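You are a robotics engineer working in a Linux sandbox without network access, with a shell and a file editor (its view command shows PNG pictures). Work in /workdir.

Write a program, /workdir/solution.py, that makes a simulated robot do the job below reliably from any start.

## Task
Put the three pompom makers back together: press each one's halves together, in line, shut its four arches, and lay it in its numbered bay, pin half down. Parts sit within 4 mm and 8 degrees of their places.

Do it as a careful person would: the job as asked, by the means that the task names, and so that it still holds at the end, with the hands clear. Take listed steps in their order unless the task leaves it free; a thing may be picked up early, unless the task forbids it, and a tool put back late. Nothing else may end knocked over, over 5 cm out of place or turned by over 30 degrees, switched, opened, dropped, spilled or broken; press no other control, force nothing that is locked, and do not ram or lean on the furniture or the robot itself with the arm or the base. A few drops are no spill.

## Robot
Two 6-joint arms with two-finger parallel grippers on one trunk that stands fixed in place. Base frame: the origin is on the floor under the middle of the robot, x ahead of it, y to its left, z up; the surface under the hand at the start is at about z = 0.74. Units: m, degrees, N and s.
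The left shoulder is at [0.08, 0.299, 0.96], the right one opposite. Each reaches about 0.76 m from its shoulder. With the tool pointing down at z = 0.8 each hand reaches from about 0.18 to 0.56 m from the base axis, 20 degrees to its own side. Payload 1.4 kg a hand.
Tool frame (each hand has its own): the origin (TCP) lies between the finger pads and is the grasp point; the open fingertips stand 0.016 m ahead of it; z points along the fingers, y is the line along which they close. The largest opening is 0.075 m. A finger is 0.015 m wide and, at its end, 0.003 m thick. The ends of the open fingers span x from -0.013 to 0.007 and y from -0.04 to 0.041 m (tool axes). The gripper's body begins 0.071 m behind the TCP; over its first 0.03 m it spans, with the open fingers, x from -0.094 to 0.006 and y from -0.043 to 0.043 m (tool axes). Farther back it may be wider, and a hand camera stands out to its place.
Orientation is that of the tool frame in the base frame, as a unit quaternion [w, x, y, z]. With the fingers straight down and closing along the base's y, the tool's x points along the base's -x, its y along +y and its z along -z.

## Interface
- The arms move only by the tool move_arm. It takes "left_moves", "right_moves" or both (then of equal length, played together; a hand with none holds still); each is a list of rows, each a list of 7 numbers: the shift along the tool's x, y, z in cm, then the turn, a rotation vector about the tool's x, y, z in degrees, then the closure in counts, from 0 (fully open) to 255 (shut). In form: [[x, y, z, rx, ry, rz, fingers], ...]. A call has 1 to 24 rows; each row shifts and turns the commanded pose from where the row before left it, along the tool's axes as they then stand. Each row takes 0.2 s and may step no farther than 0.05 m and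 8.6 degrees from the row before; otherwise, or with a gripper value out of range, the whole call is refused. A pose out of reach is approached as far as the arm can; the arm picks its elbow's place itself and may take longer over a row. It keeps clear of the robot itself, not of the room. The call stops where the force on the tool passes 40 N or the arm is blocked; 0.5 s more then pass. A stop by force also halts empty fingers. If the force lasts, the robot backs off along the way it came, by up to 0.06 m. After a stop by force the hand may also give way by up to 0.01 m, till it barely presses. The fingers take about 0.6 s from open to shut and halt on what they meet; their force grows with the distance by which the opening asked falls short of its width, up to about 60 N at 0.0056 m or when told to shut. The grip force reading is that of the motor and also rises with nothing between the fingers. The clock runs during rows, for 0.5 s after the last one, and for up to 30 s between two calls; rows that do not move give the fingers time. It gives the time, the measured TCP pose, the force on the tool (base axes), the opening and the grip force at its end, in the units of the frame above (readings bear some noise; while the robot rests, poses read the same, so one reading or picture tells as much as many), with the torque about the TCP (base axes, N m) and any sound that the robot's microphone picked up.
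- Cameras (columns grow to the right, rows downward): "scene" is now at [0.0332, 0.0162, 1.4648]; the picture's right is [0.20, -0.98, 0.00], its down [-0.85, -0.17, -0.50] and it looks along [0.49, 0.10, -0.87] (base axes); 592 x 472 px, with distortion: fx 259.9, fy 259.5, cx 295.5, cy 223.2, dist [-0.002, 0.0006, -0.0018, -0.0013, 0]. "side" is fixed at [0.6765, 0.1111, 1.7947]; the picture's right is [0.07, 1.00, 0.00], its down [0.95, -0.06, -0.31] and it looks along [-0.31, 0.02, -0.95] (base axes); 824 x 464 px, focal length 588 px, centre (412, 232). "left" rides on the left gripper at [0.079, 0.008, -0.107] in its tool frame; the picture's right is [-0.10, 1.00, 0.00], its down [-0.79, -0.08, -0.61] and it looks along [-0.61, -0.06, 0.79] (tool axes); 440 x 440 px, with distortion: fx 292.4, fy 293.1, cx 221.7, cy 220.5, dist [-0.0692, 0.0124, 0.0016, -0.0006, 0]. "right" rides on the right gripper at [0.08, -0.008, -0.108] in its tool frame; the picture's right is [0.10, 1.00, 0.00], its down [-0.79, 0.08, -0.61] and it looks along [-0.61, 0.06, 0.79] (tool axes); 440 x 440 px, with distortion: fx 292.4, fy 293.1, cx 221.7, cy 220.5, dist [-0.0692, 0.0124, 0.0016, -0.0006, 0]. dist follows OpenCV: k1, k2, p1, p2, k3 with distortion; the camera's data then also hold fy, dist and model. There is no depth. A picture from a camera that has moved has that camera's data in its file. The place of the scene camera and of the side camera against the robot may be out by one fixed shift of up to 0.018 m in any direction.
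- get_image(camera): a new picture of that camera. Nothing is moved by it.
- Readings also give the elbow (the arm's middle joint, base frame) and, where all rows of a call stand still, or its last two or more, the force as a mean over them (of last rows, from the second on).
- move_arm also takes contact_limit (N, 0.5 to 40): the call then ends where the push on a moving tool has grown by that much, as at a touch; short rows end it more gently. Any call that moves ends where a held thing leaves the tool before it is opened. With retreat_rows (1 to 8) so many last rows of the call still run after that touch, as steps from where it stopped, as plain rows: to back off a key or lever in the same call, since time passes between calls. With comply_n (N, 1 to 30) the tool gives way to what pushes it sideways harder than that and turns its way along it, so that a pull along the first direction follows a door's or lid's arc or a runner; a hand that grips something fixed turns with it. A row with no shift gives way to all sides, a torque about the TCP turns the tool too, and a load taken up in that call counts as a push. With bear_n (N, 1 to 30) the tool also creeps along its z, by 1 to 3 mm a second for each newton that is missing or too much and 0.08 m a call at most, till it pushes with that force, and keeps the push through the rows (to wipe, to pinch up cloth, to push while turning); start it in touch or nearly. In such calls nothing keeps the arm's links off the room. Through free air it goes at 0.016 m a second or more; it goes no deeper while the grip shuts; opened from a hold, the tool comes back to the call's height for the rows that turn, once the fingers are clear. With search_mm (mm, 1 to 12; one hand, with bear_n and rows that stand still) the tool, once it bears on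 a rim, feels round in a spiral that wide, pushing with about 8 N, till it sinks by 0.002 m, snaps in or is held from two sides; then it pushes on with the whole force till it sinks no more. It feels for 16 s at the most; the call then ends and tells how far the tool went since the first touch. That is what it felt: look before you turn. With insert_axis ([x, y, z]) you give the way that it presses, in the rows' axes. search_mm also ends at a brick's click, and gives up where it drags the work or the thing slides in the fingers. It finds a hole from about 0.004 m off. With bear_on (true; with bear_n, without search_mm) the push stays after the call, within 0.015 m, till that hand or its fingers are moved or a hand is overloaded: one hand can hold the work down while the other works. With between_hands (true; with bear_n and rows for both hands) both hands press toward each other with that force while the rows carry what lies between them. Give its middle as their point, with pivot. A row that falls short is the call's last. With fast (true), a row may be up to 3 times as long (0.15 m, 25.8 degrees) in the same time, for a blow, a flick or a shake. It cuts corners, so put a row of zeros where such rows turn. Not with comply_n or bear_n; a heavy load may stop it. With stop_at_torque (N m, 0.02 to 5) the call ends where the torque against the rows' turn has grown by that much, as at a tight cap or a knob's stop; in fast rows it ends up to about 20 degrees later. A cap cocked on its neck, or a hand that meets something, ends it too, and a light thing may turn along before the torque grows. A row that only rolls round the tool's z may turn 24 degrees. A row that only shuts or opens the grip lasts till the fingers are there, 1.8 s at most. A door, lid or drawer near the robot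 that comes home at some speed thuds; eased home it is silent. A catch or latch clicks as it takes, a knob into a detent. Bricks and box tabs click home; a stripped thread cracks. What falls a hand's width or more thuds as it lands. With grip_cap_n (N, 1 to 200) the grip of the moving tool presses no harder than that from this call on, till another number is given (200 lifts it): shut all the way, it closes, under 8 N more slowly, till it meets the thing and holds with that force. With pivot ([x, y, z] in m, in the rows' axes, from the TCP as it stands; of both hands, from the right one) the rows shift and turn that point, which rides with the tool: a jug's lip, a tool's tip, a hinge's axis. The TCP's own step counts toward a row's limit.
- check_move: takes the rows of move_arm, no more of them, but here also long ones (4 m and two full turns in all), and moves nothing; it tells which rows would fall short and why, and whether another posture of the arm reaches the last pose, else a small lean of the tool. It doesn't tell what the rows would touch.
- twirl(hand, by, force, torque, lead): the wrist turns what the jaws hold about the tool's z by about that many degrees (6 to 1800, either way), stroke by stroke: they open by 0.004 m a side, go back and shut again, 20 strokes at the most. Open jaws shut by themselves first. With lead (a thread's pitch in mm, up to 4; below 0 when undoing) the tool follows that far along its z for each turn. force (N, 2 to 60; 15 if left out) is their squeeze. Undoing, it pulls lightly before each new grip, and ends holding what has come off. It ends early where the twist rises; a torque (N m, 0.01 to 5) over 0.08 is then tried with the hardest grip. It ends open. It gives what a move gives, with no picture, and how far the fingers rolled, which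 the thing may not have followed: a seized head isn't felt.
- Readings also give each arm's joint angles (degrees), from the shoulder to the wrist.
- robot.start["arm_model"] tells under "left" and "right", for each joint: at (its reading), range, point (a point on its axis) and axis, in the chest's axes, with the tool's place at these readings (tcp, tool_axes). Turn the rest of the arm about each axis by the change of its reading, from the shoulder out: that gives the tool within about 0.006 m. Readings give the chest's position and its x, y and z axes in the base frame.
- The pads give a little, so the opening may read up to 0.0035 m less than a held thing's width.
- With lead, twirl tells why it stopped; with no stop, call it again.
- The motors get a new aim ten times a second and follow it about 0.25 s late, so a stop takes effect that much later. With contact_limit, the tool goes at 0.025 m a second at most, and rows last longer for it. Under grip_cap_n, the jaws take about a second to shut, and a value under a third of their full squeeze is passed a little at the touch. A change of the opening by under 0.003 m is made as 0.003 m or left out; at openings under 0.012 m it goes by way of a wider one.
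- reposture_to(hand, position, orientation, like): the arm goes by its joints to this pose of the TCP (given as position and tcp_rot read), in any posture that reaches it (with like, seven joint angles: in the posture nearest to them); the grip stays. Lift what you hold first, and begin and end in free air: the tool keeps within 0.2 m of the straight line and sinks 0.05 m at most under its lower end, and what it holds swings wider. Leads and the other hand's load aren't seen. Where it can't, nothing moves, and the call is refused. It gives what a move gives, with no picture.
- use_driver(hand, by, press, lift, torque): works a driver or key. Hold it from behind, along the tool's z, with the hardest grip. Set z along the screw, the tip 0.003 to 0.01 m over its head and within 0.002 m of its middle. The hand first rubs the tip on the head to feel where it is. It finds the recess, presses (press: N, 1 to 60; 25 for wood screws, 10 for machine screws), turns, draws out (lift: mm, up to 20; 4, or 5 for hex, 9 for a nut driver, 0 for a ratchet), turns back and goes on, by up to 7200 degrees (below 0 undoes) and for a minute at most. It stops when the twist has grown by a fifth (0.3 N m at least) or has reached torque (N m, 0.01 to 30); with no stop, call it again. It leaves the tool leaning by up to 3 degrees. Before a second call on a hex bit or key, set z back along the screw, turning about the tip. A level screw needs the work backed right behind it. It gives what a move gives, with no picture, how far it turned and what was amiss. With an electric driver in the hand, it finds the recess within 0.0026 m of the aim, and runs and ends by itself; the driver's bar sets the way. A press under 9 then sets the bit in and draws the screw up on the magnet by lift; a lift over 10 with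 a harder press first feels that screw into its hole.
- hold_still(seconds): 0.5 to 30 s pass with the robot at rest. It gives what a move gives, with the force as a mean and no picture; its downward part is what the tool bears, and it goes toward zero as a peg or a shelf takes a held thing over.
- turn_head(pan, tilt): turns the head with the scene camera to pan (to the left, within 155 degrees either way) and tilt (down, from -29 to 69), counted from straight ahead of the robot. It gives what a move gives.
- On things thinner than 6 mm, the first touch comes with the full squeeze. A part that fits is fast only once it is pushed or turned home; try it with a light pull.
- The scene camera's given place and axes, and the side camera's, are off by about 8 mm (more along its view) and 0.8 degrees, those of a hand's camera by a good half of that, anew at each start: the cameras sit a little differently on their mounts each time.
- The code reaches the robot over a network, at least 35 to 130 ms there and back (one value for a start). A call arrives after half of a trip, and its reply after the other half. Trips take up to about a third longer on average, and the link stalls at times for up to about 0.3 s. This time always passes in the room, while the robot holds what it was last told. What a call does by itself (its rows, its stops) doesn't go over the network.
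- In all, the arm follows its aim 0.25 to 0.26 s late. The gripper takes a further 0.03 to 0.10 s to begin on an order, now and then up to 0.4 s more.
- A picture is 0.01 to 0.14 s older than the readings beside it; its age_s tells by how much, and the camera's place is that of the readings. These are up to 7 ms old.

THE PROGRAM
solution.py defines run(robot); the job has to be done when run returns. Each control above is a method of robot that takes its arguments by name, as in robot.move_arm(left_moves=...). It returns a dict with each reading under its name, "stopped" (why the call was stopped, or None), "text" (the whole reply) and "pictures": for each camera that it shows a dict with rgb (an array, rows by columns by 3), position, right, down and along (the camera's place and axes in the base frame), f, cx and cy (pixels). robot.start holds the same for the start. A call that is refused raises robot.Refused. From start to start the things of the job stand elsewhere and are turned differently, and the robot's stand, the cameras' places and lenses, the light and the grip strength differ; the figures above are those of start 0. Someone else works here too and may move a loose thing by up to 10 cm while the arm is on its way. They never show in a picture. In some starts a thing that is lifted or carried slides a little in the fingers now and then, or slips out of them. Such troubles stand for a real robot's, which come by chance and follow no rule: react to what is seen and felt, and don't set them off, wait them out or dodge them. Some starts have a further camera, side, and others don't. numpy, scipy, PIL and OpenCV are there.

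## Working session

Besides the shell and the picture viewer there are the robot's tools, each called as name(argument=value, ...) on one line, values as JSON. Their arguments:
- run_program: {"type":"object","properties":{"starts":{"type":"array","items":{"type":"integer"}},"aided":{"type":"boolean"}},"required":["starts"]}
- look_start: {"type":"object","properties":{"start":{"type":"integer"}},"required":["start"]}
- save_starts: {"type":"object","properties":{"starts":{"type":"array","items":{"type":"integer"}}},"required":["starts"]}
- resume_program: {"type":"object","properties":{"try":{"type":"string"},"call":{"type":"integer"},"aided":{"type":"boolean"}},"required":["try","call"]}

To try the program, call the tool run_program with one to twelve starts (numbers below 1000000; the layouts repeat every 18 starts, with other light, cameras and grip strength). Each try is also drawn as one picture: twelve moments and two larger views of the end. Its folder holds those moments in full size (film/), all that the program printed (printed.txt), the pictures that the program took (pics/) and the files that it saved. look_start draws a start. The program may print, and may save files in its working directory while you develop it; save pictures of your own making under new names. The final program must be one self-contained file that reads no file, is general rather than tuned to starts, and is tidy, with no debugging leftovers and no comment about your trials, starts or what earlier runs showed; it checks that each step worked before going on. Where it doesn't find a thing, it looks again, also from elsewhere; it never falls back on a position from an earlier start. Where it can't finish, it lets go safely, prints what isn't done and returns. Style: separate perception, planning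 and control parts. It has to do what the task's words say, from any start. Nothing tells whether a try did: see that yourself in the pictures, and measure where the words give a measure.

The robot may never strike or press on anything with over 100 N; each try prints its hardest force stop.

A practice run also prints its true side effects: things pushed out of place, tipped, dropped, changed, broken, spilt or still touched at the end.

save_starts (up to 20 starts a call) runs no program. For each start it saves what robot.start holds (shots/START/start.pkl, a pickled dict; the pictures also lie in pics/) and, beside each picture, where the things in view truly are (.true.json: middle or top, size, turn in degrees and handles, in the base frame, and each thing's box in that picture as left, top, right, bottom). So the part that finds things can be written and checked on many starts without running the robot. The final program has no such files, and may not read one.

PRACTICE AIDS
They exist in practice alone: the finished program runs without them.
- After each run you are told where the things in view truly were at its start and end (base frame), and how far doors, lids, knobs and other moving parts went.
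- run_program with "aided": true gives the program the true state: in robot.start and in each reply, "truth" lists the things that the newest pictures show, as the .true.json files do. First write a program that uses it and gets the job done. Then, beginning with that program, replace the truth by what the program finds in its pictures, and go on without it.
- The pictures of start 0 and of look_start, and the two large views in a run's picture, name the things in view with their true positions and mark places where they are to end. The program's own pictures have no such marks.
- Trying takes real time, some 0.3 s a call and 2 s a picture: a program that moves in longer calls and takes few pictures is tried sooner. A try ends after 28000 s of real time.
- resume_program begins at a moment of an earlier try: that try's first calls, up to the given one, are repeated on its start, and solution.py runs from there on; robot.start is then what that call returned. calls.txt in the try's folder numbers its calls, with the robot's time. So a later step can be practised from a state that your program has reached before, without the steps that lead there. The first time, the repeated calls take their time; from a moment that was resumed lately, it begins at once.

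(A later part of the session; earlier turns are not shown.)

```bash
cd /workdir && cat src/2_fit.py
```

```text
# =============================================================================================
# Perception: fitting shapes to a picture
# =============================================================================================

OPPONENT = np.float32([[0.33, 0.33, 0.33], [1, 0, -1], [-0.5, 1, -0.5]])
COARSE_TO_FINE = ((6, 6), (3, 6), (2, 4), (1, 10))        # pixel size, iterations
FAR_TO_FINE = ((10, 6),) + COARSE_TO_FINE
NEAR_TO_FINE = ((3, 4), (2, 3), (1, 10))


def blur(image, sigma):
    return cv2.GaussianBlur(image, (0, 0), sigma)


def colour_traits(rgb):
    """Greenness, blueness and lightness; a change of light shifts them alike for all colours."""
    log = np.log(rgb + 8)
    return np.stack([log[..., 1] - log[..., 0], log[..., 2] - log[..., 1], log.mean(-1)], -1)


def camera_pose(picture):
    u, _, v = np.linalg.svd(np.array([picture["right"], picture["down"], picture["along"]], float).T)
    return pose(picture["position"], u @ v)


class View:
    """An undistorted picture with its camera and the pixels that are of use."""

    def __init__(self, picture, camera):
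        self.camera = camera
        self.focal = np.array([picture["f"], picture.get("fy", picture["f"])])
        self.centre = np.array([picture["cx"], picture["cy"]])
        lens = np.array([[self.focal[0], 0, self.centre[0]], [0, self.focal[1], self.centre[1]], [0, 0, 1]])
        self.size = np.array(picture["rgb"].shape[1::-1])
        maps = cv2.initUndistortRectifyMap(lens, np.array(picture.get("dist", [0] * 5), float), None, lens,
                                           tuple(self.size), cv2.CV_32FC1)
        self.image = cv2.remap(np.float32(picture["rgb"]), *maps, cv2.INTER_CUBIC, None, cv2.BORDER_REPLICATE).clip(0, 255)
        self.usable = cv2.remap(np.ones(self.image.shape[:2], np.float32), *maps, cv2.INTER_NEAREST)
        self.fingers, self.clear_of_fingers = [], np.ones_like(self.usable)

    def project(self, points):
        local = apply(inverse(self.camera), points)
        depth = np.maximum(local[..., 2:], 1e-3)
        return local[..., :2] / depth * self.focal + self.centre, depth[..., 0]

    def hide(self, corners, mask=None):
        """Leaves out whatever lies behind the convex solid with these corners."""
        steps = np.linspace(0, 1, 6)[:, None, None, None]
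        pixels, depth = self.project((corners[:, None] * steps + corners * (1 - steps)).reshape(-1, 3))
        if (depth > 0.015).sum() > 2:
            cv2.fillConvexPoly(self.usable if mask is None else mask, cv2.convexHull(np.int32(pixels[depth > 0.015])), 0)


def rasterise(pixels, depth, width, height):
    """Index of the nearest triangle (-1 for none) and its inverse depth at each pixel."""
    def spans(first, count):
        return np.arange(count.sum()) - np.repeat(np.cumsum(count) - count - first, count)

    def safe(divisor):
        return np.where(np.abs(divisor) < 1e-9, 1e-9, divisor)

    def whole(values, limit):
        return np.clip(np.ceil(values), 0, limit).astype(int)

    top = whole(pixels[..., 1].min(1), height)
    rows = whole(pixels[..., 1].max(1), height) - top
    face, y = np.repeat(np.arange(len(pixels)), rows), spans(top, rows)
    a = pixels[face]
    b = np.roll(a, 1, 1)
    along = (y[:, None] - a[..., 1]) / safe(b[..., 1] - a[..., 1])
    crossing, x = (along >= 0) & (along <= 1), a[..., 0] + along * (b[..., 0] - a[..., 0])
    left = whole(np.where(crossing, x, 1e9).min(1), width)
    count = np.maximum(whole(np.where(crossing, x, -1e9).max(1), width) - left, 0)
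    corners = np.dstack([pixels, 1 / depth])
    normal = np.cross(corners[:, 1] - corners[:, 0], corners[:, 2] - corners[:, 0])
    slope = -normal[:, :2] / safe(normal[:, 2:])
    offset = corners[:, 0, 2] - (slope * pixels[:, 0]).sum(1)
    x = spans(left, count)
    nearness = np.repeat(offset[face] + slope[face, 1] * y, count) + np.repeat(slope[face, 0], count) * x
    keys = (np.clip(nearness, 0, 1e3) * 1e5).astype(np.int64) << 16 | np.repeat(face + 1, count)
    buffer = np.zeros(width * height, np.int64)
    np.maximum.at(buffer, np.repeat(y * width, count) + x, keys)
    buffer = buffer.reshape(height, width)
    return (buffer & 65535) - 1, (buffer >> 16) * 1e-5


class Patch:
    """The part of a view around some bodies, at a given pixel size."""

    def __init__(self, view, bodies, scale):
        pixels, depth = view.project(np.concatenate([body.faces()[:, 0] for body in bodies]))
        pixels, margin = pixels[depth > 0.02], 10 + 4 * scale
        if not len(pixels):
            raise Setback("the thing is behind the camera")
        self.view, self.scale = view, scale
        self.corner = np.clip(pixels.min(0) - margin, 0, view.size).astype(int)
        self.width, self.height = (np.clip(pixels.max(0) + margin, 0, view.size).astype(int) - self.corner) // scale
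        if min(self.width, self.height) < 4:
            raise Setback("the thing is out of view")
        window = np.s_[self.corner[1]:self.corner[1] + self.height * scale, self.corner[0]:self.corner[0] + self.width * scale]
        self.image = blur(self.shrink(view.image[window]), 0.55 if scale == 1 else 0.9)
        self.usable = self.shrink(view.usable[window])
        self.softness = 0.8 if scale == 1 else 1.0

    def shrink(self, image):
        return cv2.resize(image, (self.width, self.height), interpolation=cv2.INTER_AREA)


class Rendering:
    """Bodies drawn into a patch at twice its resolution, in the colours that the patch shows there."""

    def __init__(self, patch, bodies):
        self.patch, self.bodies = patch, bodies
        self._draw()
        self._paint()

    def _draw(self):
        patch, view = self.patch, self.patch.view
        faces = np.concatenate([body.faces() for body in self.bodies])
        normals = np.cross(faces[:, 1] - faces[:, 0], faces[:, 2] - faces[:, 0])
        pixels, depth = view.project(faces)
        facing = np.flatnonzero(((normals * (faces[:, 0] - view.camera[:3, 3])).sum(1) < -1e-14) & (depth.min(1) > 0.02))
        samples = (pixels[facing] - patch.corner + 0.5) * 2 / patch.scale - 0.5
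        ids, self.nearness = rasterise(samples, depth[facing], 2 * patch.width, 2 * patch.height)
        shown = np.bincount(ids.ravel() + 1, minlength=len(facing) + 1)[1:] > 0
        if shown.sum() < 10:
            raise Setback("the thing is out of view")
        self.ids = np.r_[0, np.cumsum(shown)][ids + 1]
        shown = facing[shown]
        self.centres = faces[shown].mean(1)
        self.normals = normals[shown] / np.linalg.norm(normals[shown], axis=1)[:, None]
        self.owner = np.repeat(np.arange(len(self.bodies)), [len(body.mesh.faces) for body in self.bodies])[shown]
        self.material = np.concatenate([body.mesh.material for body in self.bodies])[shown]
        self.link = np.concatenate([body.mesh.link for body in self.bodies])[shown]

    def _paint(self):
        """Faces of one material that lie near each other and face the same way share their colour."""
        patch, fine = self.patch, self.patch.scale == 1
        cover = blur(patch.shrink(np.float32(self.ids > 0)), patch.softness)
        bare, reach = ((cover < 0.04) * patch.usable)[..., None], 2.0 if fine else 5.0
        self.background = ((blur(patch.image * bare, reach) + 0.003 * blur(patch.image * bare, 10) + 1e-6 * patch.image.mean((0, 1)))
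                           / (blur(bare, reach) + 0.003 * blur(bare, 10) + 1e-6)[..., None])
        rows, columns = np.nonzero(self.ids)
        face, pixel = self.ids[rows, columns] - 1, rows // 2 * patch.width + columns // 2
        gather = sparse.csr_matrix((patch.usable.ravel()[pixel] + np.float32(1e-4), (face, pixel)),
                                   shape=(len(self.centres), patch.width * patch.height))
        traits = np.float32(np.c_[self.normals / (0.3 if fine else 0.8), (self.centres - self.centres.mean(0)) / (0.015 if fine else 0.06)])
        kinds = self.material + 16 * self.owner
        share = []
        for kind in np.unique(kinds):
            own = np.flatnonzero(kinds == kind)
            norm = (traits[own] ** 2).sum(1) / 2
            likeness = np.exp(traits[own] @ traits[own].T - norm[:, None] - norm) + 1e-4
            share.append((own, likeness / (likeness @ np.asarray(gather[own].sum(1)))))
        self.colours, residual = np.zeros((len(self.centres) + 1, 3), np.float32), patch.image
        for _ in range(3):
            sums = gather @ residual.reshape(-1, 3)
            for own, weights in share:
                self.colours[own + 1] = (self.colours[own + 1] + weights @ sums[own]).clip(0, 255)
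            self.image = blur(patch.shrink(self.colours[self.ids]), patch.softness) + (1 - cover)[..., None] * self.background
            residual = patch.image - self.image

    def zone(self, chosen):
        """How far each usable pixel is covered by the chosen faces."""
        return self.patch.shrink(np.float32(np.r_[False, chosen][self.ids])) * self.patch.usable

    def sensitivity(self, count):
        """Change of each pixel's opponent colours with each freedom of the first bodies."""
        patch, view = self.patch, self.patch.view
        rates = []
        for index, body in enumerate(self.bodies[:count]):
            rates.append(body.motion(self.centres, self.link) * (self.owner == index)[:, None, None])
        rates = np.concatenate(rates, 1) @ view.camera[:3, :3]
        local = apply(inverse(view.camera), self.centres)[:, None]
        flow = np.float32((rates[..., :2] - rates[..., 2:] * local[..., :2] / local[..., 2:]) / local[..., 2:] * view.focal / patch.scale)
        total = 0
        for axis, (down, right) in enumerate(((0, 1), (1, 0))):
            y, x = np.nonzero(self.ids[:2 * patch.height - down, :2 * patch.width - right] != self.ids[down:, right:])
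            a, b, behind = self.ids[y, x], self.ids[y + down, x + right], self.background[y // 2, x // 2]
            step = np.where(a[:, None] > 0, self.colours[a], behind) - np.where(b[:, None] > 0, self.colours[b], behind)
            front = np.where(self.nearness[y, x] > self.nearness[y + down, x + right], a, b) - 1
            change = flow[front, :, axis, None] * (step @ OPPONENT.T)[:, None] / 4
            pixel = np.r_[y // 2 * patch.width + x // 2, (y + down) // 2 * patch.width + (x + right) // 2]
            spread = sparse.csr_matrix((np.ones(len(pixel), np.float32), (pixel, np.tile(np.arange(len(a)), 2))),
                                       shape=(patch.width * patch.height, len(a)))
            total = total + spread @ change.reshape(len(a), flow.shape[1] * 3)
        total = blur(total.reshape(patch.height, patch.width, -1), patch.softness)
        return total.reshape(patch.width * patch.height, -1, 3), flow

    def agreement(self, owner):
        """Share of the picture's fine structure around a body that the rendering explains, and the pixels that took part."""
        near = (blur(self.zone(self.owner == owner), 1.5) > 0.08) & (blur(self.patch.usable, 1.5) > 0.9)
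        seen, drawn = (((image - blur(image, 2.5)) @ OPPONENT.T)[near] for image in (blur(self.patch.image, 0.7), blur(self.image, 0.7)))
        return float((seen * drawn).sum() / np.sqrt((seen ** 2).sum() * (drawn ** 2).sum() + 1e-9)), int(near.sum())

    def tints(self, owner):
        """Colour traits that the picture shows on a body, for each (material, link) of which enough shows."""
        tints, own = {}, self.owner == owner
        for material, link in set(zip(self.material[own], self.link[own])):
            weight = self.zone(own & (self.material == material) & (self.link == link)) ** 4
            if weight.sum() > 12:
                tints[material, link] = colour_traits(np.tensordot(weight, self.patch.image, 2) / weight.sum())
        return tints


@dataclass
class Fit:
    body: Body
    covariance: np.ndarray
    agreement: float
    pixels: int
    tints: dict


def freedom(body, slide=0.015, rise=0.015, tilt=0.08, spin=0.08, swing=0.2):
    """How far a body and its arches may be from a guess."""
    return np.r_[slide, slide, rise, tilt, tilt, spin, [swing] * len(body.angles)]


def fit_bodies(view, guesses, still=(), stages=COARSE_TO_FINE, freedoms=None):
    """Moves the guessed bodies, as far as their freedoms allow, till their rendering matches the view."""
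    freedoms = freedoms or [freedom(body) for body in guesses]
    stiffness, ends = np.concatenate(freedoms) ** -2.0, np.cumsum([len(f) for f in freedoms])
    bodies = list(guesses)
    for scale, iterations in stages:
        patch = Patch(view, bodies, scale)
        for _ in range(iterations):
            drawn = Rendering(patch, bodies + list(still) + view.fingers)
            slopes, flow = drawn.sensitivity(len(bodies))
            residual = (patch.image - drawn.image) @ OPPONENT.T
            if scale == 1:
                residual -= 0.8 * blur(residual, 4)
            active = np.flatnonzero(blur(drawn.zone(drawn.owner < len(bodies)), 1.3) * patch.usable > 0.02)
            if len(active) < 20:
                raise Setback("the thing is hidden")
            gain = 1 / (blur(np.maximum(patch.image, drawn.image).mean(2), 2).ravel()[active] + 40)
            misfit = ((residual.reshape(-1, 3)[active] * gain[:, None]) ** 2).sum(1)
            noise = np.percentile(misfit, 75) + 1e-6
            weight = gain * np.sqrt(patch.usable.ravel()[active] / (1 + misfit / (noise * (6 if scale == 1 else 20))) / (10 * noise))
            rows = np.float64(slopes[active] * weight[:, None, None]).transpose(1, 0, 2).reshape(len(stiffness), -1)
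            strayed = np.concatenate([body.change_from(guess) for body, guess in zip(bodies, guesses)])
            covariance = np.linalg.inv(rows @ rows.T + np.diag(stiffness))
            step = 1.4 * covariance @ (rows @ (residual.reshape(-1, 3)[active] * weight[:, None]).ravel() - stiffness * strayed)
            bodies = [body.changed(change) for body, change in zip(bodies, np.split(step, ends))]
            moved = np.linalg.norm(np.einsum("fpa,p->fa", flow, step), axis=1)[drawn.owner < len(bodies)]
            if np.sqrt(np.mean(moved ** 2)) < (0.03 if scale == 1 else 0.06):
                break
    return [Fit(body, covariance[end - len(free):end, end - len(free):end], *drawn.agreement(index), drawn.tints(index))
            for index, (body, free, end) in enumerate(zip(bodies, freedoms, ends))]
```

```bash
cd /workdir && cat src/3_find.py src/4_calib.py
```

```text
# =============================================================================================
# Perception: finding things by their colour and outline
# =============================================================================================

CELL = 2 * MM
YAW_STEP = 5 * DEG
ARCH_COLOUR = {38: "white", 48: "teal", 58: "blue"}


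def rectangle(x, y, half_x, half_y):
    return np.array([[[x - half_x, y - half_y], [x + half_x, y - half_y], [x + half_x, y + half_y], [x - half_x, y + half_y]]])


def stencil(outlines, yaw, reach):
    """The area of these flat polygons, turned by yaw, on a grid of cells around their origin."""
    cells = int(reach / CELL)
    mask = np.zeros((2 * cells + 1, 2 * cells + 1), np.uint8)
    for outline in (outlines @ rotation((0, 0, yaw))[:2, :2].T / CELL + cells)[..., ::-1]:
        cv2.fillConvexPoly(mask, np.int32(outline * 16), 1, shift=4)
    return mask


def contrast_kernel(mask):
    """Mean inside the mask's edge less the mean in a band around it."""
    away, within = (cv2.distanceTransform(area, cv2.DIST_L2, 3) for area in (1 - mask, mask))
    inside, band = (within > 0) & (within < 12), (away > 1.5) & (away < 6)
    return np.float32(inside / inside.sum() - band / band.sum())


def response(evidence, kernel):
    return cv2.filter2D(evidence, -1, kernel, borderType=cv2.BORDER_CONSTANT)


def peaks(score, count):
    score = score.copy()
    for _ in range(count):
        cell = np.unravel_index(np.argmax(score), score.shape)
        yield float(score[cell]), cell
        cv2.circle(score, (int(cell[1]), int(cell[0])), int(0.025 / CELL), -9, -1)


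@lru_cache(None)
def part_kernels(size):
    """Kernels for the hub at each yaw and for an arch, about its hinge, at each direction."""
    mesh = part_mesh(size, "pin")
    upward = np.cross(mesh.faces[:, 1] - mesh.faces[:, 0], mesh.faces[:, 2] - mesh.faces[:, 0])[:, 2] > 1e-10
    hub, arch = mesh.faces[upward & (mesh.link == 0), :, :2], mesh.faces[upward & (mesh.link == 1), :, :2] - mesh.hinges[0, :2]
    reach = hinge_reach(size)
    return ([contrast_kernel(stencil(hub, yaw, reach + 0.02)) for yaw in np.arange(0, np.pi, YAW_STEP)],
            [contrast_kernel(stencil(arch, yaw, 2 * reach + 0.025)) for yaw in np.arange(0, 2 * np.pi, YAW_STEP)])


def grid(low, high, height):
    xs, ys = (np.arange(a, b, CELL) for a, b in zip(low, high))
    return np.stack(np.meshgrid(xs, ys, [height], indexing="ij"), -1)[:, :, 0]


def laid_flat(view, points):
    """Colour traits at a grid of points, and how sharply each is seen (0 for not at all)."""
    pixels, depth = view.project(points)
    pixels = np.float32(pixels.clip(-9, 9999))
    softened = blur(view.image, max(0.3, 0.4 * CELL * view.focal[0] / max(np.median(depth), 0.3)))
    seen = np.uint8(cv2.remap(view.usable * view.clear_of_fingers, pixels, None, cv2.INTER_NEAREST) * (depth > 0.02))
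    sharpness = ramp(cv2.distanceTransform(seen, cv2.DIST_L2, 3), 1, 20) * np.maximum(depth, 0.02) ** -3.0
    return colour_traits(cv2.remap(softened, pixels, None, cv2.INTER_LINEAR)), np.float32(sharpness)


def on_board(board, points, margin=0.0):
    return (np.abs(apply(inverse(board), points)[..., :2]) < BOARD_HALF - margin).all(-1)


def find_board(view):
    """Score and pose of the brown work board."""
    points = grid((0.1, -0.85), (0.9, 0.85), BOARD_TOP)
    traits, sharpness = laid_flat(view, points)
    redness = -traits[..., 0] - traits[..., 1]
    brown = ramp(redness, *np.percentile(redness[sharpness > 0], (30, 90))) * (sharpness > 0)
    found = []
    for yaw in np.arange(-10, 11, 2) * DEG:
        (score, cell), = peaks(response(brown, contrast_kernel(stencil(rectangle(0, 0, *BOARD_HALF), yaw, 0.49))), 1)
        found.append((score, level(*points[cell], yaw)))
    return max(found, key=lambda entry: entry[0])


class TopView:
    """Views laid flat at the height of the parts and merged, as evidence for each colour."""

    def __init__(self, views, board, height=BOARD_TOP + 0.012):
        self.points = grid(board[:2, 3] - BOARD_HALF - 0.14, board[:2, 3] + BOARD_HALF + 0.14, height)
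        self.colours, self.sharpness = dict.fromkeys(("white", "teal", "blue", "grey", "wood"), 0), {}
        for view in views:
            traits, sharpness = laid_flat(view, self.points)
            inside = (sharpness > 0) & on_board(board, self.points, 0.02)
            if inside.sum() > 500:
                for name, evidence in self._classify(traits, inside).items():
                    self.colours[name] = self.colours[name] + evidence * sharpness ** 4
                self.sharpness[view] = sharpness
        if not self.sharpness:
            raise Setback("the board is not in view")
        total = sum(sharpness ** 4 for sharpness in self.sharpness.values()) + 1e-6
        self.colours = {name: evidence / total for name, evidence in self.colours.items()}

    @staticmethod
    def _classify(traits, inside):
        """Colours are judged against the bare board around them, so the light does not matter."""
        usual = np.median(traits[inside], 0)
        bare = np.float32(inside & (np.abs(traits - usual) < (0.1, 0.08, 0.7)).all(2))
        around = (blur(traits * bare[..., None], 12) + 0.02 * usual) / (blur(bare, 12) + 0.02)[..., None]
        green, blue, light = np.moveaxis(traits - around, 2, 0)
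        colours = {"blue": ramp(blue, 0.35, 0.7), "wood": ramp(usual[1] - traits[..., 1], 0.05, 0.14)}
        colours["teal"] = ramp(green, 0.4, 0.75) * (1 - colours["blue"])
        plain = ramp(green + blue, 0.12, 0.32) * (1 - colours["blue"]) * (1 - colours["teal"])
        return colours | {"white": plain * ramp(light, -0.05, 0.3), "grey": plain * ramp(light, 0.3, 0.05)}

    def best_view(self, body):
        cells = np.rint((body.faces()[::20, 0, :2] - self.points[0, 0, :2]) / CELL).astype(int)
        cells = tuple(cells.clip(0, np.subtract(self.points.shape[:2], 1)).T)
        return max(self.sharpness, key=lambda view: np.mean(self.sharpness[view][cells] ** 0.2))

    def find_parts(self, size, count, openings=(WIDE_OPEN,)):
        """The best places for a half or a maker: (score, x, y, yaw, arch angles)."""
        hubs, arches = part_kernels(size)
        margin = int(hinge_reach(size) / CELL) + 2
        arches = [np.pad(response(self.colours[ARCH_COLOUR[size]], kernel), margin) for kernel in arches]
        rows, columns = self.points.shape[:2]

        def swings(index, end, cells=np.s_[:, :]):
            row, column = np.rint(polar(hinge_reach(size) / CELL, index * YAW_STEP + end * np.pi)).astype(int) + margin
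            directions = np.rint(index + (np.array(openings) + end * np.pi) / YAW_STEP).astype(int) % len(arches)
            return np.array([arches[d][row:row + rows, column:column + columns][cells] for d in directions])

        scores = []
        for index, kernel in enumerate(hubs):
            hub, arms = response(self.colours["grey"], kernel), swings(index, 0).max(0) + swings(index, 1).max(0)
            scores.append((hub + arms + np.minimum(hub, arms)) / 4)
        found = []
        for score, cell in peaks(np.max(scores, 0), count):
            index = int(np.argmax([layer[cell] for layer in scores]))
            angles = [openings[np.argmax(swings(index, end, cell))] for end in (0, 1)]
            found.append((score, *self.points[cell][:2], index * YAW_STEP, angles))
        return found

    def find_holder(self):
        """Score and pose of the holder, by its wood and its three labels."""
        shapes = [("wood", rectangle(0, 0, *HOLDER_HALF), 1 / 2)]
        shapes += [(ARCH_COLOUR[size], rectangle(-0.0565, BAY_PLACE[size][1], 0.009, 0.018), 1 / 6) for size in SIZES]
        found = []
        for yaw in np.arange(-60 * DEG, 61 * DEG, YAW_STEP):
            (score, cell), = peaks(sum(weight * response(self.colours[colour], contrast_kernel(stencil(outline, yaw, 0.145)))
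                                       for colour, outline, weight in shapes), 1)
            found.append((score, level(*self.points[cell][:2], BOARD_TOP, yaw)))
        return max(found, key=lambda entry: entry[0])


# =============================================================================================
# Perception: telling what a thing is
# =============================================================================================

ANY_OPENING = tuple(np.arange(0, 171, 10) * DEG)


@dataclass
class Sighting:
    merit: float
    name: tuple
    view: View
    fit: Fit


def colour_match(tint, size):
    """How well a tint, taken against the grey hub, goes with the colour of this size (0 to 1)."""
    green, blue, light = tint
    if ARCH_COLOUR[size] == "white":
        return ramp(light, -0.05, 0.25) * ramp(green + blue, -0.22, -0.1) * ramp(max(green, blue), 0.3, 0.15)
    return ramp(green, 0.15, 0.45) * ramp(blue, 0.35, 0.2) if ARCH_COLOUR[size] == "teal" else ramp(blue, 0.15, 0.4)


def colour_matches(fit, name):
    """The match of each arch, or of each coloured label, that shows."""
    if name == HOLDER:
        reference, pieces = (WOOD, 0), [((LABEL[size], 0), size) for size in SIZES[1:]]
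    else:
        reference, pieces = (HUB, 0), [((ARCH, link + 1), name[0]) for link in range(len(fit.body.angles))]
    return [colour_match(fit.tints[piece] - fit.tints[reference], size) for piece, size in pieces
            if piece in fit.tints and reference in fit.tints]


def convincing(fit, name):
    matches = colour_matches(fit, name)
    if name == HOLDER:
        return fit.agreement > 0.38 and min(matches, default=1) > 0.4
    return fit.agreement > 0.62 and np.mean(matches or 0) > 0.35


def sight(view, name, guess, score=0.0, still=(), **limits):
    """A sighting of the named thing close to a guess, or None."""
    stages = FAR_TO_FINE if name == HOLDER or distance(view.camera, guess.pose) < 0.3 else NEAR_TO_FINE
    try:
        fit, = fit_bodies(view, [guess], still, stages, [freedom(guess, **limits)])
    except Setback:
        return None
    if not convincing(fit, name):
        return None
    return Sighting(score + fit.agreement + 0.2 * np.mean(colour_matches(fit, name) or 0), name, view, fit)


def recognise_holder(top):
    score, place = top.find_holder()
    guess = Body(holder_mesh(), place)
    return sight(top.best_view(guess), HOLDER, guess, score, slide=0.03, rise=0.03)


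def recognise_parts(top, size, kinds, openings=(WIDE_OPEN,)):
    """The likeliest sightings of these kinds of one size, each in a place of its own."""
    options, scores = {kind: [None] for kind in kinds}, []
    for score, x, y, yaw, angles in top.find_parts(size, 6, openings):
        if score < (0.75 * scores[len(kinds) - 1] if len(scores) >= len(kinds) else 0.14):
            break
        found = []
        for kind in kinds:
            guess = Body(part_mesh(size, kind), level(x, y, BOARD_TOP + REST[kind], yaw), angles * (1 + (kind == "maker")))
            found.append(sight(top.best_view(guess), (size, kind), guess, score, slide=0.01, rise=0.01, tilt=0.05, swing=0.08))
            options[kind] += filter(None, found[-1:])
        scores += [score] * any(found)
    choices = [list(filter(None, choice)) for choice in product(*options.values())]
    apart = [choice for choice in choices if len(choice) < 2 or distance(choice[0].fit.body.pose, choice[1].fit.body.pose) > 0.04]
    return max(apart, key=lambda choice: sum(sighting.merit for sighting in choice))

# =============================================================================================
# Calibration: where the hands and their cameras truly are
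# =============================================================================================

MOVING_JOINTS = [0, 1, 3, 4, 5, 6]
EASY_POSTURE = np.array([0, 20, 90, 60, 90, 0]) * DEG


class ArmModel:
    """Kinematics of one arm, as read and as corrected by the errors estimated so far."""

    OFFSETS, GAINS, BASE, CAMERA = slice(0, 6), slice(6, 12), slice(12, 18), slice(18, 24)
    SPREAD = np.r_[np.array([1.5, 2, 2, 4, 2.5, 2.5]) * DEG, [0.002, 0.008, 0.008, 0.01, 0.005, 0.003],
                   [0.015] * 3, [0.5 * DEG] * 3, [0.005] * 3, [0.5 * DEG] * 3]

    def __init__(self, start, side):
        model = start["arm_model"][side]
        chest = pose(start["chest position"], np.array(start["chest axes"]).T)
        self.rest = np.array(model["at"])[MOVING_JOINTS] * DEG
        self.limits = np.array(model["range"])[MOVING_JOINTS] * DEG
        self.points = apply(chest, np.array(model["point"])[MOVING_JOINTS])
        self.axes = np.array(model["axis"])[MOVING_JOINTS] @ chest[:3, :3].T
        self.axes /= np.linalg.norm(self.axes, axis=1)[:, None]
        self.tool_at_rest = chest @ pose(model["tcp"], Rotation.from_matrix(np.array(model["tool_axes"]).T).as_matrix())
        self.twists = np.zeros((6, 4, 4))
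        self.twists[:, :3, :3], self.twists[:, :3, 3] = np.cross(np.eye(3), self.axes[:, None]), np.cross(self.points, self.axes)
        self.errors = np.zeros(len(self.SPREAD))
        self.given_mount = inverse(self.tool(self.rest, False)) @ camera_pose(start["pictures"][side])

    def forward(self, joints, true=True):
        """Pose of the tool and its rates of change with the joints, for one posture or many."""
        errors = self.errors * true
        swings = (joints - self.rest + errors[self.OFFSETS] + errors[self.GAINS] * (joints - EASY_POSTURE))[..., None, None]
        steps = np.eye(4) + np.sin(swings) * self.twists + (1 - np.cos(swings)) * (self.twists @ self.twists)
        links = [displaced(pose(self.points[0]), errors[self.BASE]) @ pose(-self.points[0])]
        for joint in range(6):
            links.append(links[-1] @ steps[..., joint, :, :])
        tool, links = links[-1] @ self.tool_at_rest, np.stack(links[1:], -3)
        axes = (links[..., :3, :3] @ self.axes[..., None])[..., 0]
        levers = tool[..., None, :3, 3] - (links[..., :3, :3] @ self.points[..., None])[..., 0] - links[..., :3, 3]
        return tool, np.concatenate([np.cross(axes, levers), axes], -1).swapaxes(-1, -2)

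    def tool(self, joints, true=True):
        return self.forward(joints, true)[0]

    def solve(self, goals, seeds, within=2e-5, rounds=25):
        """Joints for many tool poses, and which of them are reached."""
        joints, pending = np.array(seeds, float), np.arange(len(goals))
        for _ in range(rounds):
            if not len(pending):
                break
            tools, rates = self.forward(joints[pending])
            errors = difference(tools, goals[pending])
            far = np.abs(errors).max(1) > within
            pending, rates, errors = pending[far], rates[far], errors[far, :, None]
            steps = np.linalg.solve(rates.swapaxes(1, 2) @ rates + 1e-5 * np.eye(6), rates.swapaxes(1, 2) @ errors)[..., 0]
            steps *= np.minimum(1, 0.5 / np.abs(steps).max(1, keepdims=True))
            joints[pending] = np.clip(joints[pending] + steps, *self.limits.T)
        return joints, ~np.isin(np.arange(len(goals)), pending)

    def posture(self, goals):
        """A first guess of the joints for these tool poses."""
        outward = goals[:, :2, 3] - 0.2 * goals[:, :2, 2] - self.points[0, :2]
        bearing = np.arctan2(outward[:, 1], outward[:, 0])
        seeds = np.tile(EASY_POSTURE, (len(goals), 1))
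        seeds[:, 0] = bearing * self.axes[0, 2]
        seeds[:, 5] = wrap(bearing - heading_of(goals)) * (self.axes[5] @ self.tool_at_rest[:3, 2])
        return seeds

    def reach(self, goal, seed=None):
        """Joints for one tool pose."""
        joints, reached = self.solve(goal[None], self.posture(goal[None]) if seed is None else [seed])
        if not reached[0]:
            raise Setback("a place is out of reach")
        return joints[0]

    def ease(self, joints):
        """How far the joints are from their limits and the elbow from stretched."""
        spare = np.minimum(joints - self.limits[:, 0], self.limits[:, 1] - joints).min(-1)
        return np.minimum(spare, (joints[..., 2] - 25 * DEG) / 2)

    def mount(self):
        return displaced(self.given_mount, self.errors[self.CAMERA])

    def camera(self, joints):
        return self.tool(joints) @ self.mount()

    def sensitivity(self, joints, point):
        """How a point fixed to the camera shifts and turns with each error."""
        def about(centre):
            return np.block([[np.eye(3), np.cross(np.eye(3), point - centre).T], [np.zeros((3, 3)), np.eye(3)]])

        tool, rates = self.forward(joints)
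        rates = about(tool[:3, 3]) @ rates
        return np.c_[rates, rates * (joints - EASY_POSTURE), about(self.points[0]),
                     about(apply(tool, self.mount()[:3, 3])) @ np.kron(np.eye(2), tool[:3, :3])]


class Calibration:
    """Kalman filter over both arms' errors and the poses of things that lie still on the board."""

    PLAY = np.r_[1.2 * MM, 1.2 * MM, 0.7 * MM, [0.4 * DEG] * 3]
    LYING = np.array([0.05, 0.05, 0.5 * MM, 0.25 * DEG, 0.25 * DEG, 0.5])
    GATE = 25

    def __init__(self, arms):
        self.arms, self.landmarks = list(arms), {}
        self.covariance = np.diag(np.tile(ArmModel.SPREAD, len(self.arms)) ** 2)

    def _arm_slot(self, arm):
        return self.arms.index(arm) * len(arm.SPREAD) + np.arange(len(arm.SPREAD))

    def _landmark_slot(self, name):
        return len(self.arms) * len(ArmModel.SPREAD) + 6 * list(self.landmarks).index(name) + np.arange(6)

    def forget(self, name):
        if name in self.landmarks:
            slot = self._landmark_slot(name)
            self.covariance = np.delete(np.delete(self.covariance, slot, 0), slot, 1)
            del self.landmarks[name]

    def _update(self, measure, noise):
        """Iterated update; measure() gives the misfit and its rates of change with the state."""
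        errors, landmarks = [arm.errors for arm in self.arms], dict(self.landmarks)

        def settle(change):
            for arm, before in zip(self.arms, errors):
                arm.errors = before + change[self._arm_slot(arm)]
            for name, before in landmarks.items():
                self.landmarks[name] = displaced(before, change[self._landmark_slot(name)])

        change = np.zeros(len(self.covariance))
        for _ in range(3):
            misfit, rates = measure()
            surprise = misfit - rates @ change
            weight = np.linalg.inv(rates @ self.covariance @ rates.T + noise)
            gain = self.covariance @ rates.T @ weight
            change = -gain @ surprise
            settle(change)
        if surprise @ weight @ surprise > self.GATE:
            settle(0 * change)
            return False
        self.covariance = self.covariance - gain @ rates @ self.covariance
        self.covariance = (self.covariance + self.covariance.T) / 2
        return True

    def see_fingers(self, arm, tip_in_camera):
        """Takes in where the camera sees the point between the fingertips."""
        def measure():
            mount = arm.mount()
            rates = np.zeros((3, len(self.covariance)))
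            rates[:, self._arm_slot(arm)[arm.CAMERA]] = np.c_[np.eye(3), np.cross(np.eye(3), mount[:3, :3] @ tip_in_camera).T]
            return apply(mount, tip_in_camera) - (0, 0, TIP), rates

        return self._update(measure, np.eye(3) * (0.4 * MM) ** 2)

    def see_lying(self, arm, joints, name, in_camera, covariance, height):
        """Takes in a sighting of a thing that should lie level with its origin at this height; gives its pose."""
        def measure():
            seen = arm.camera(joints) @ in_camera
            rates = np.zeros((6, len(self.covariance)))
            rates[:, self._arm_slot(arm)] = arm.sensitivity(joints, seen[:3, 3])
            rates[:, self._landmark_slot(name)] = -np.eye(6)
            return difference(self.landmarks[name], seen), rates

        slot = self._arm_slot(arm)
        self.covariance[slot, slot] += (0.01 * arm.SPREAD) ** 2
        noise = 2 * covariance[:6, :6] + np.diag(self.PLAY ** 2)
        if name not in self.landmarks or not self._update(measure, noise):
            self.forget(name)
            seen = arm.camera(joints) @ in_camera
            self.landmarks[name] = level(*seen[:2, 3], height, yaw_of(seen))
            self.covariance = np.pad(self.covariance, (0, 6))
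            self.covariance[-6:, -6:] = np.diag(self.LYING ** 2)
            if not self._update(measure, noise):
                self.forget(name)
        return arm.camera(joints) @ in_camera
```

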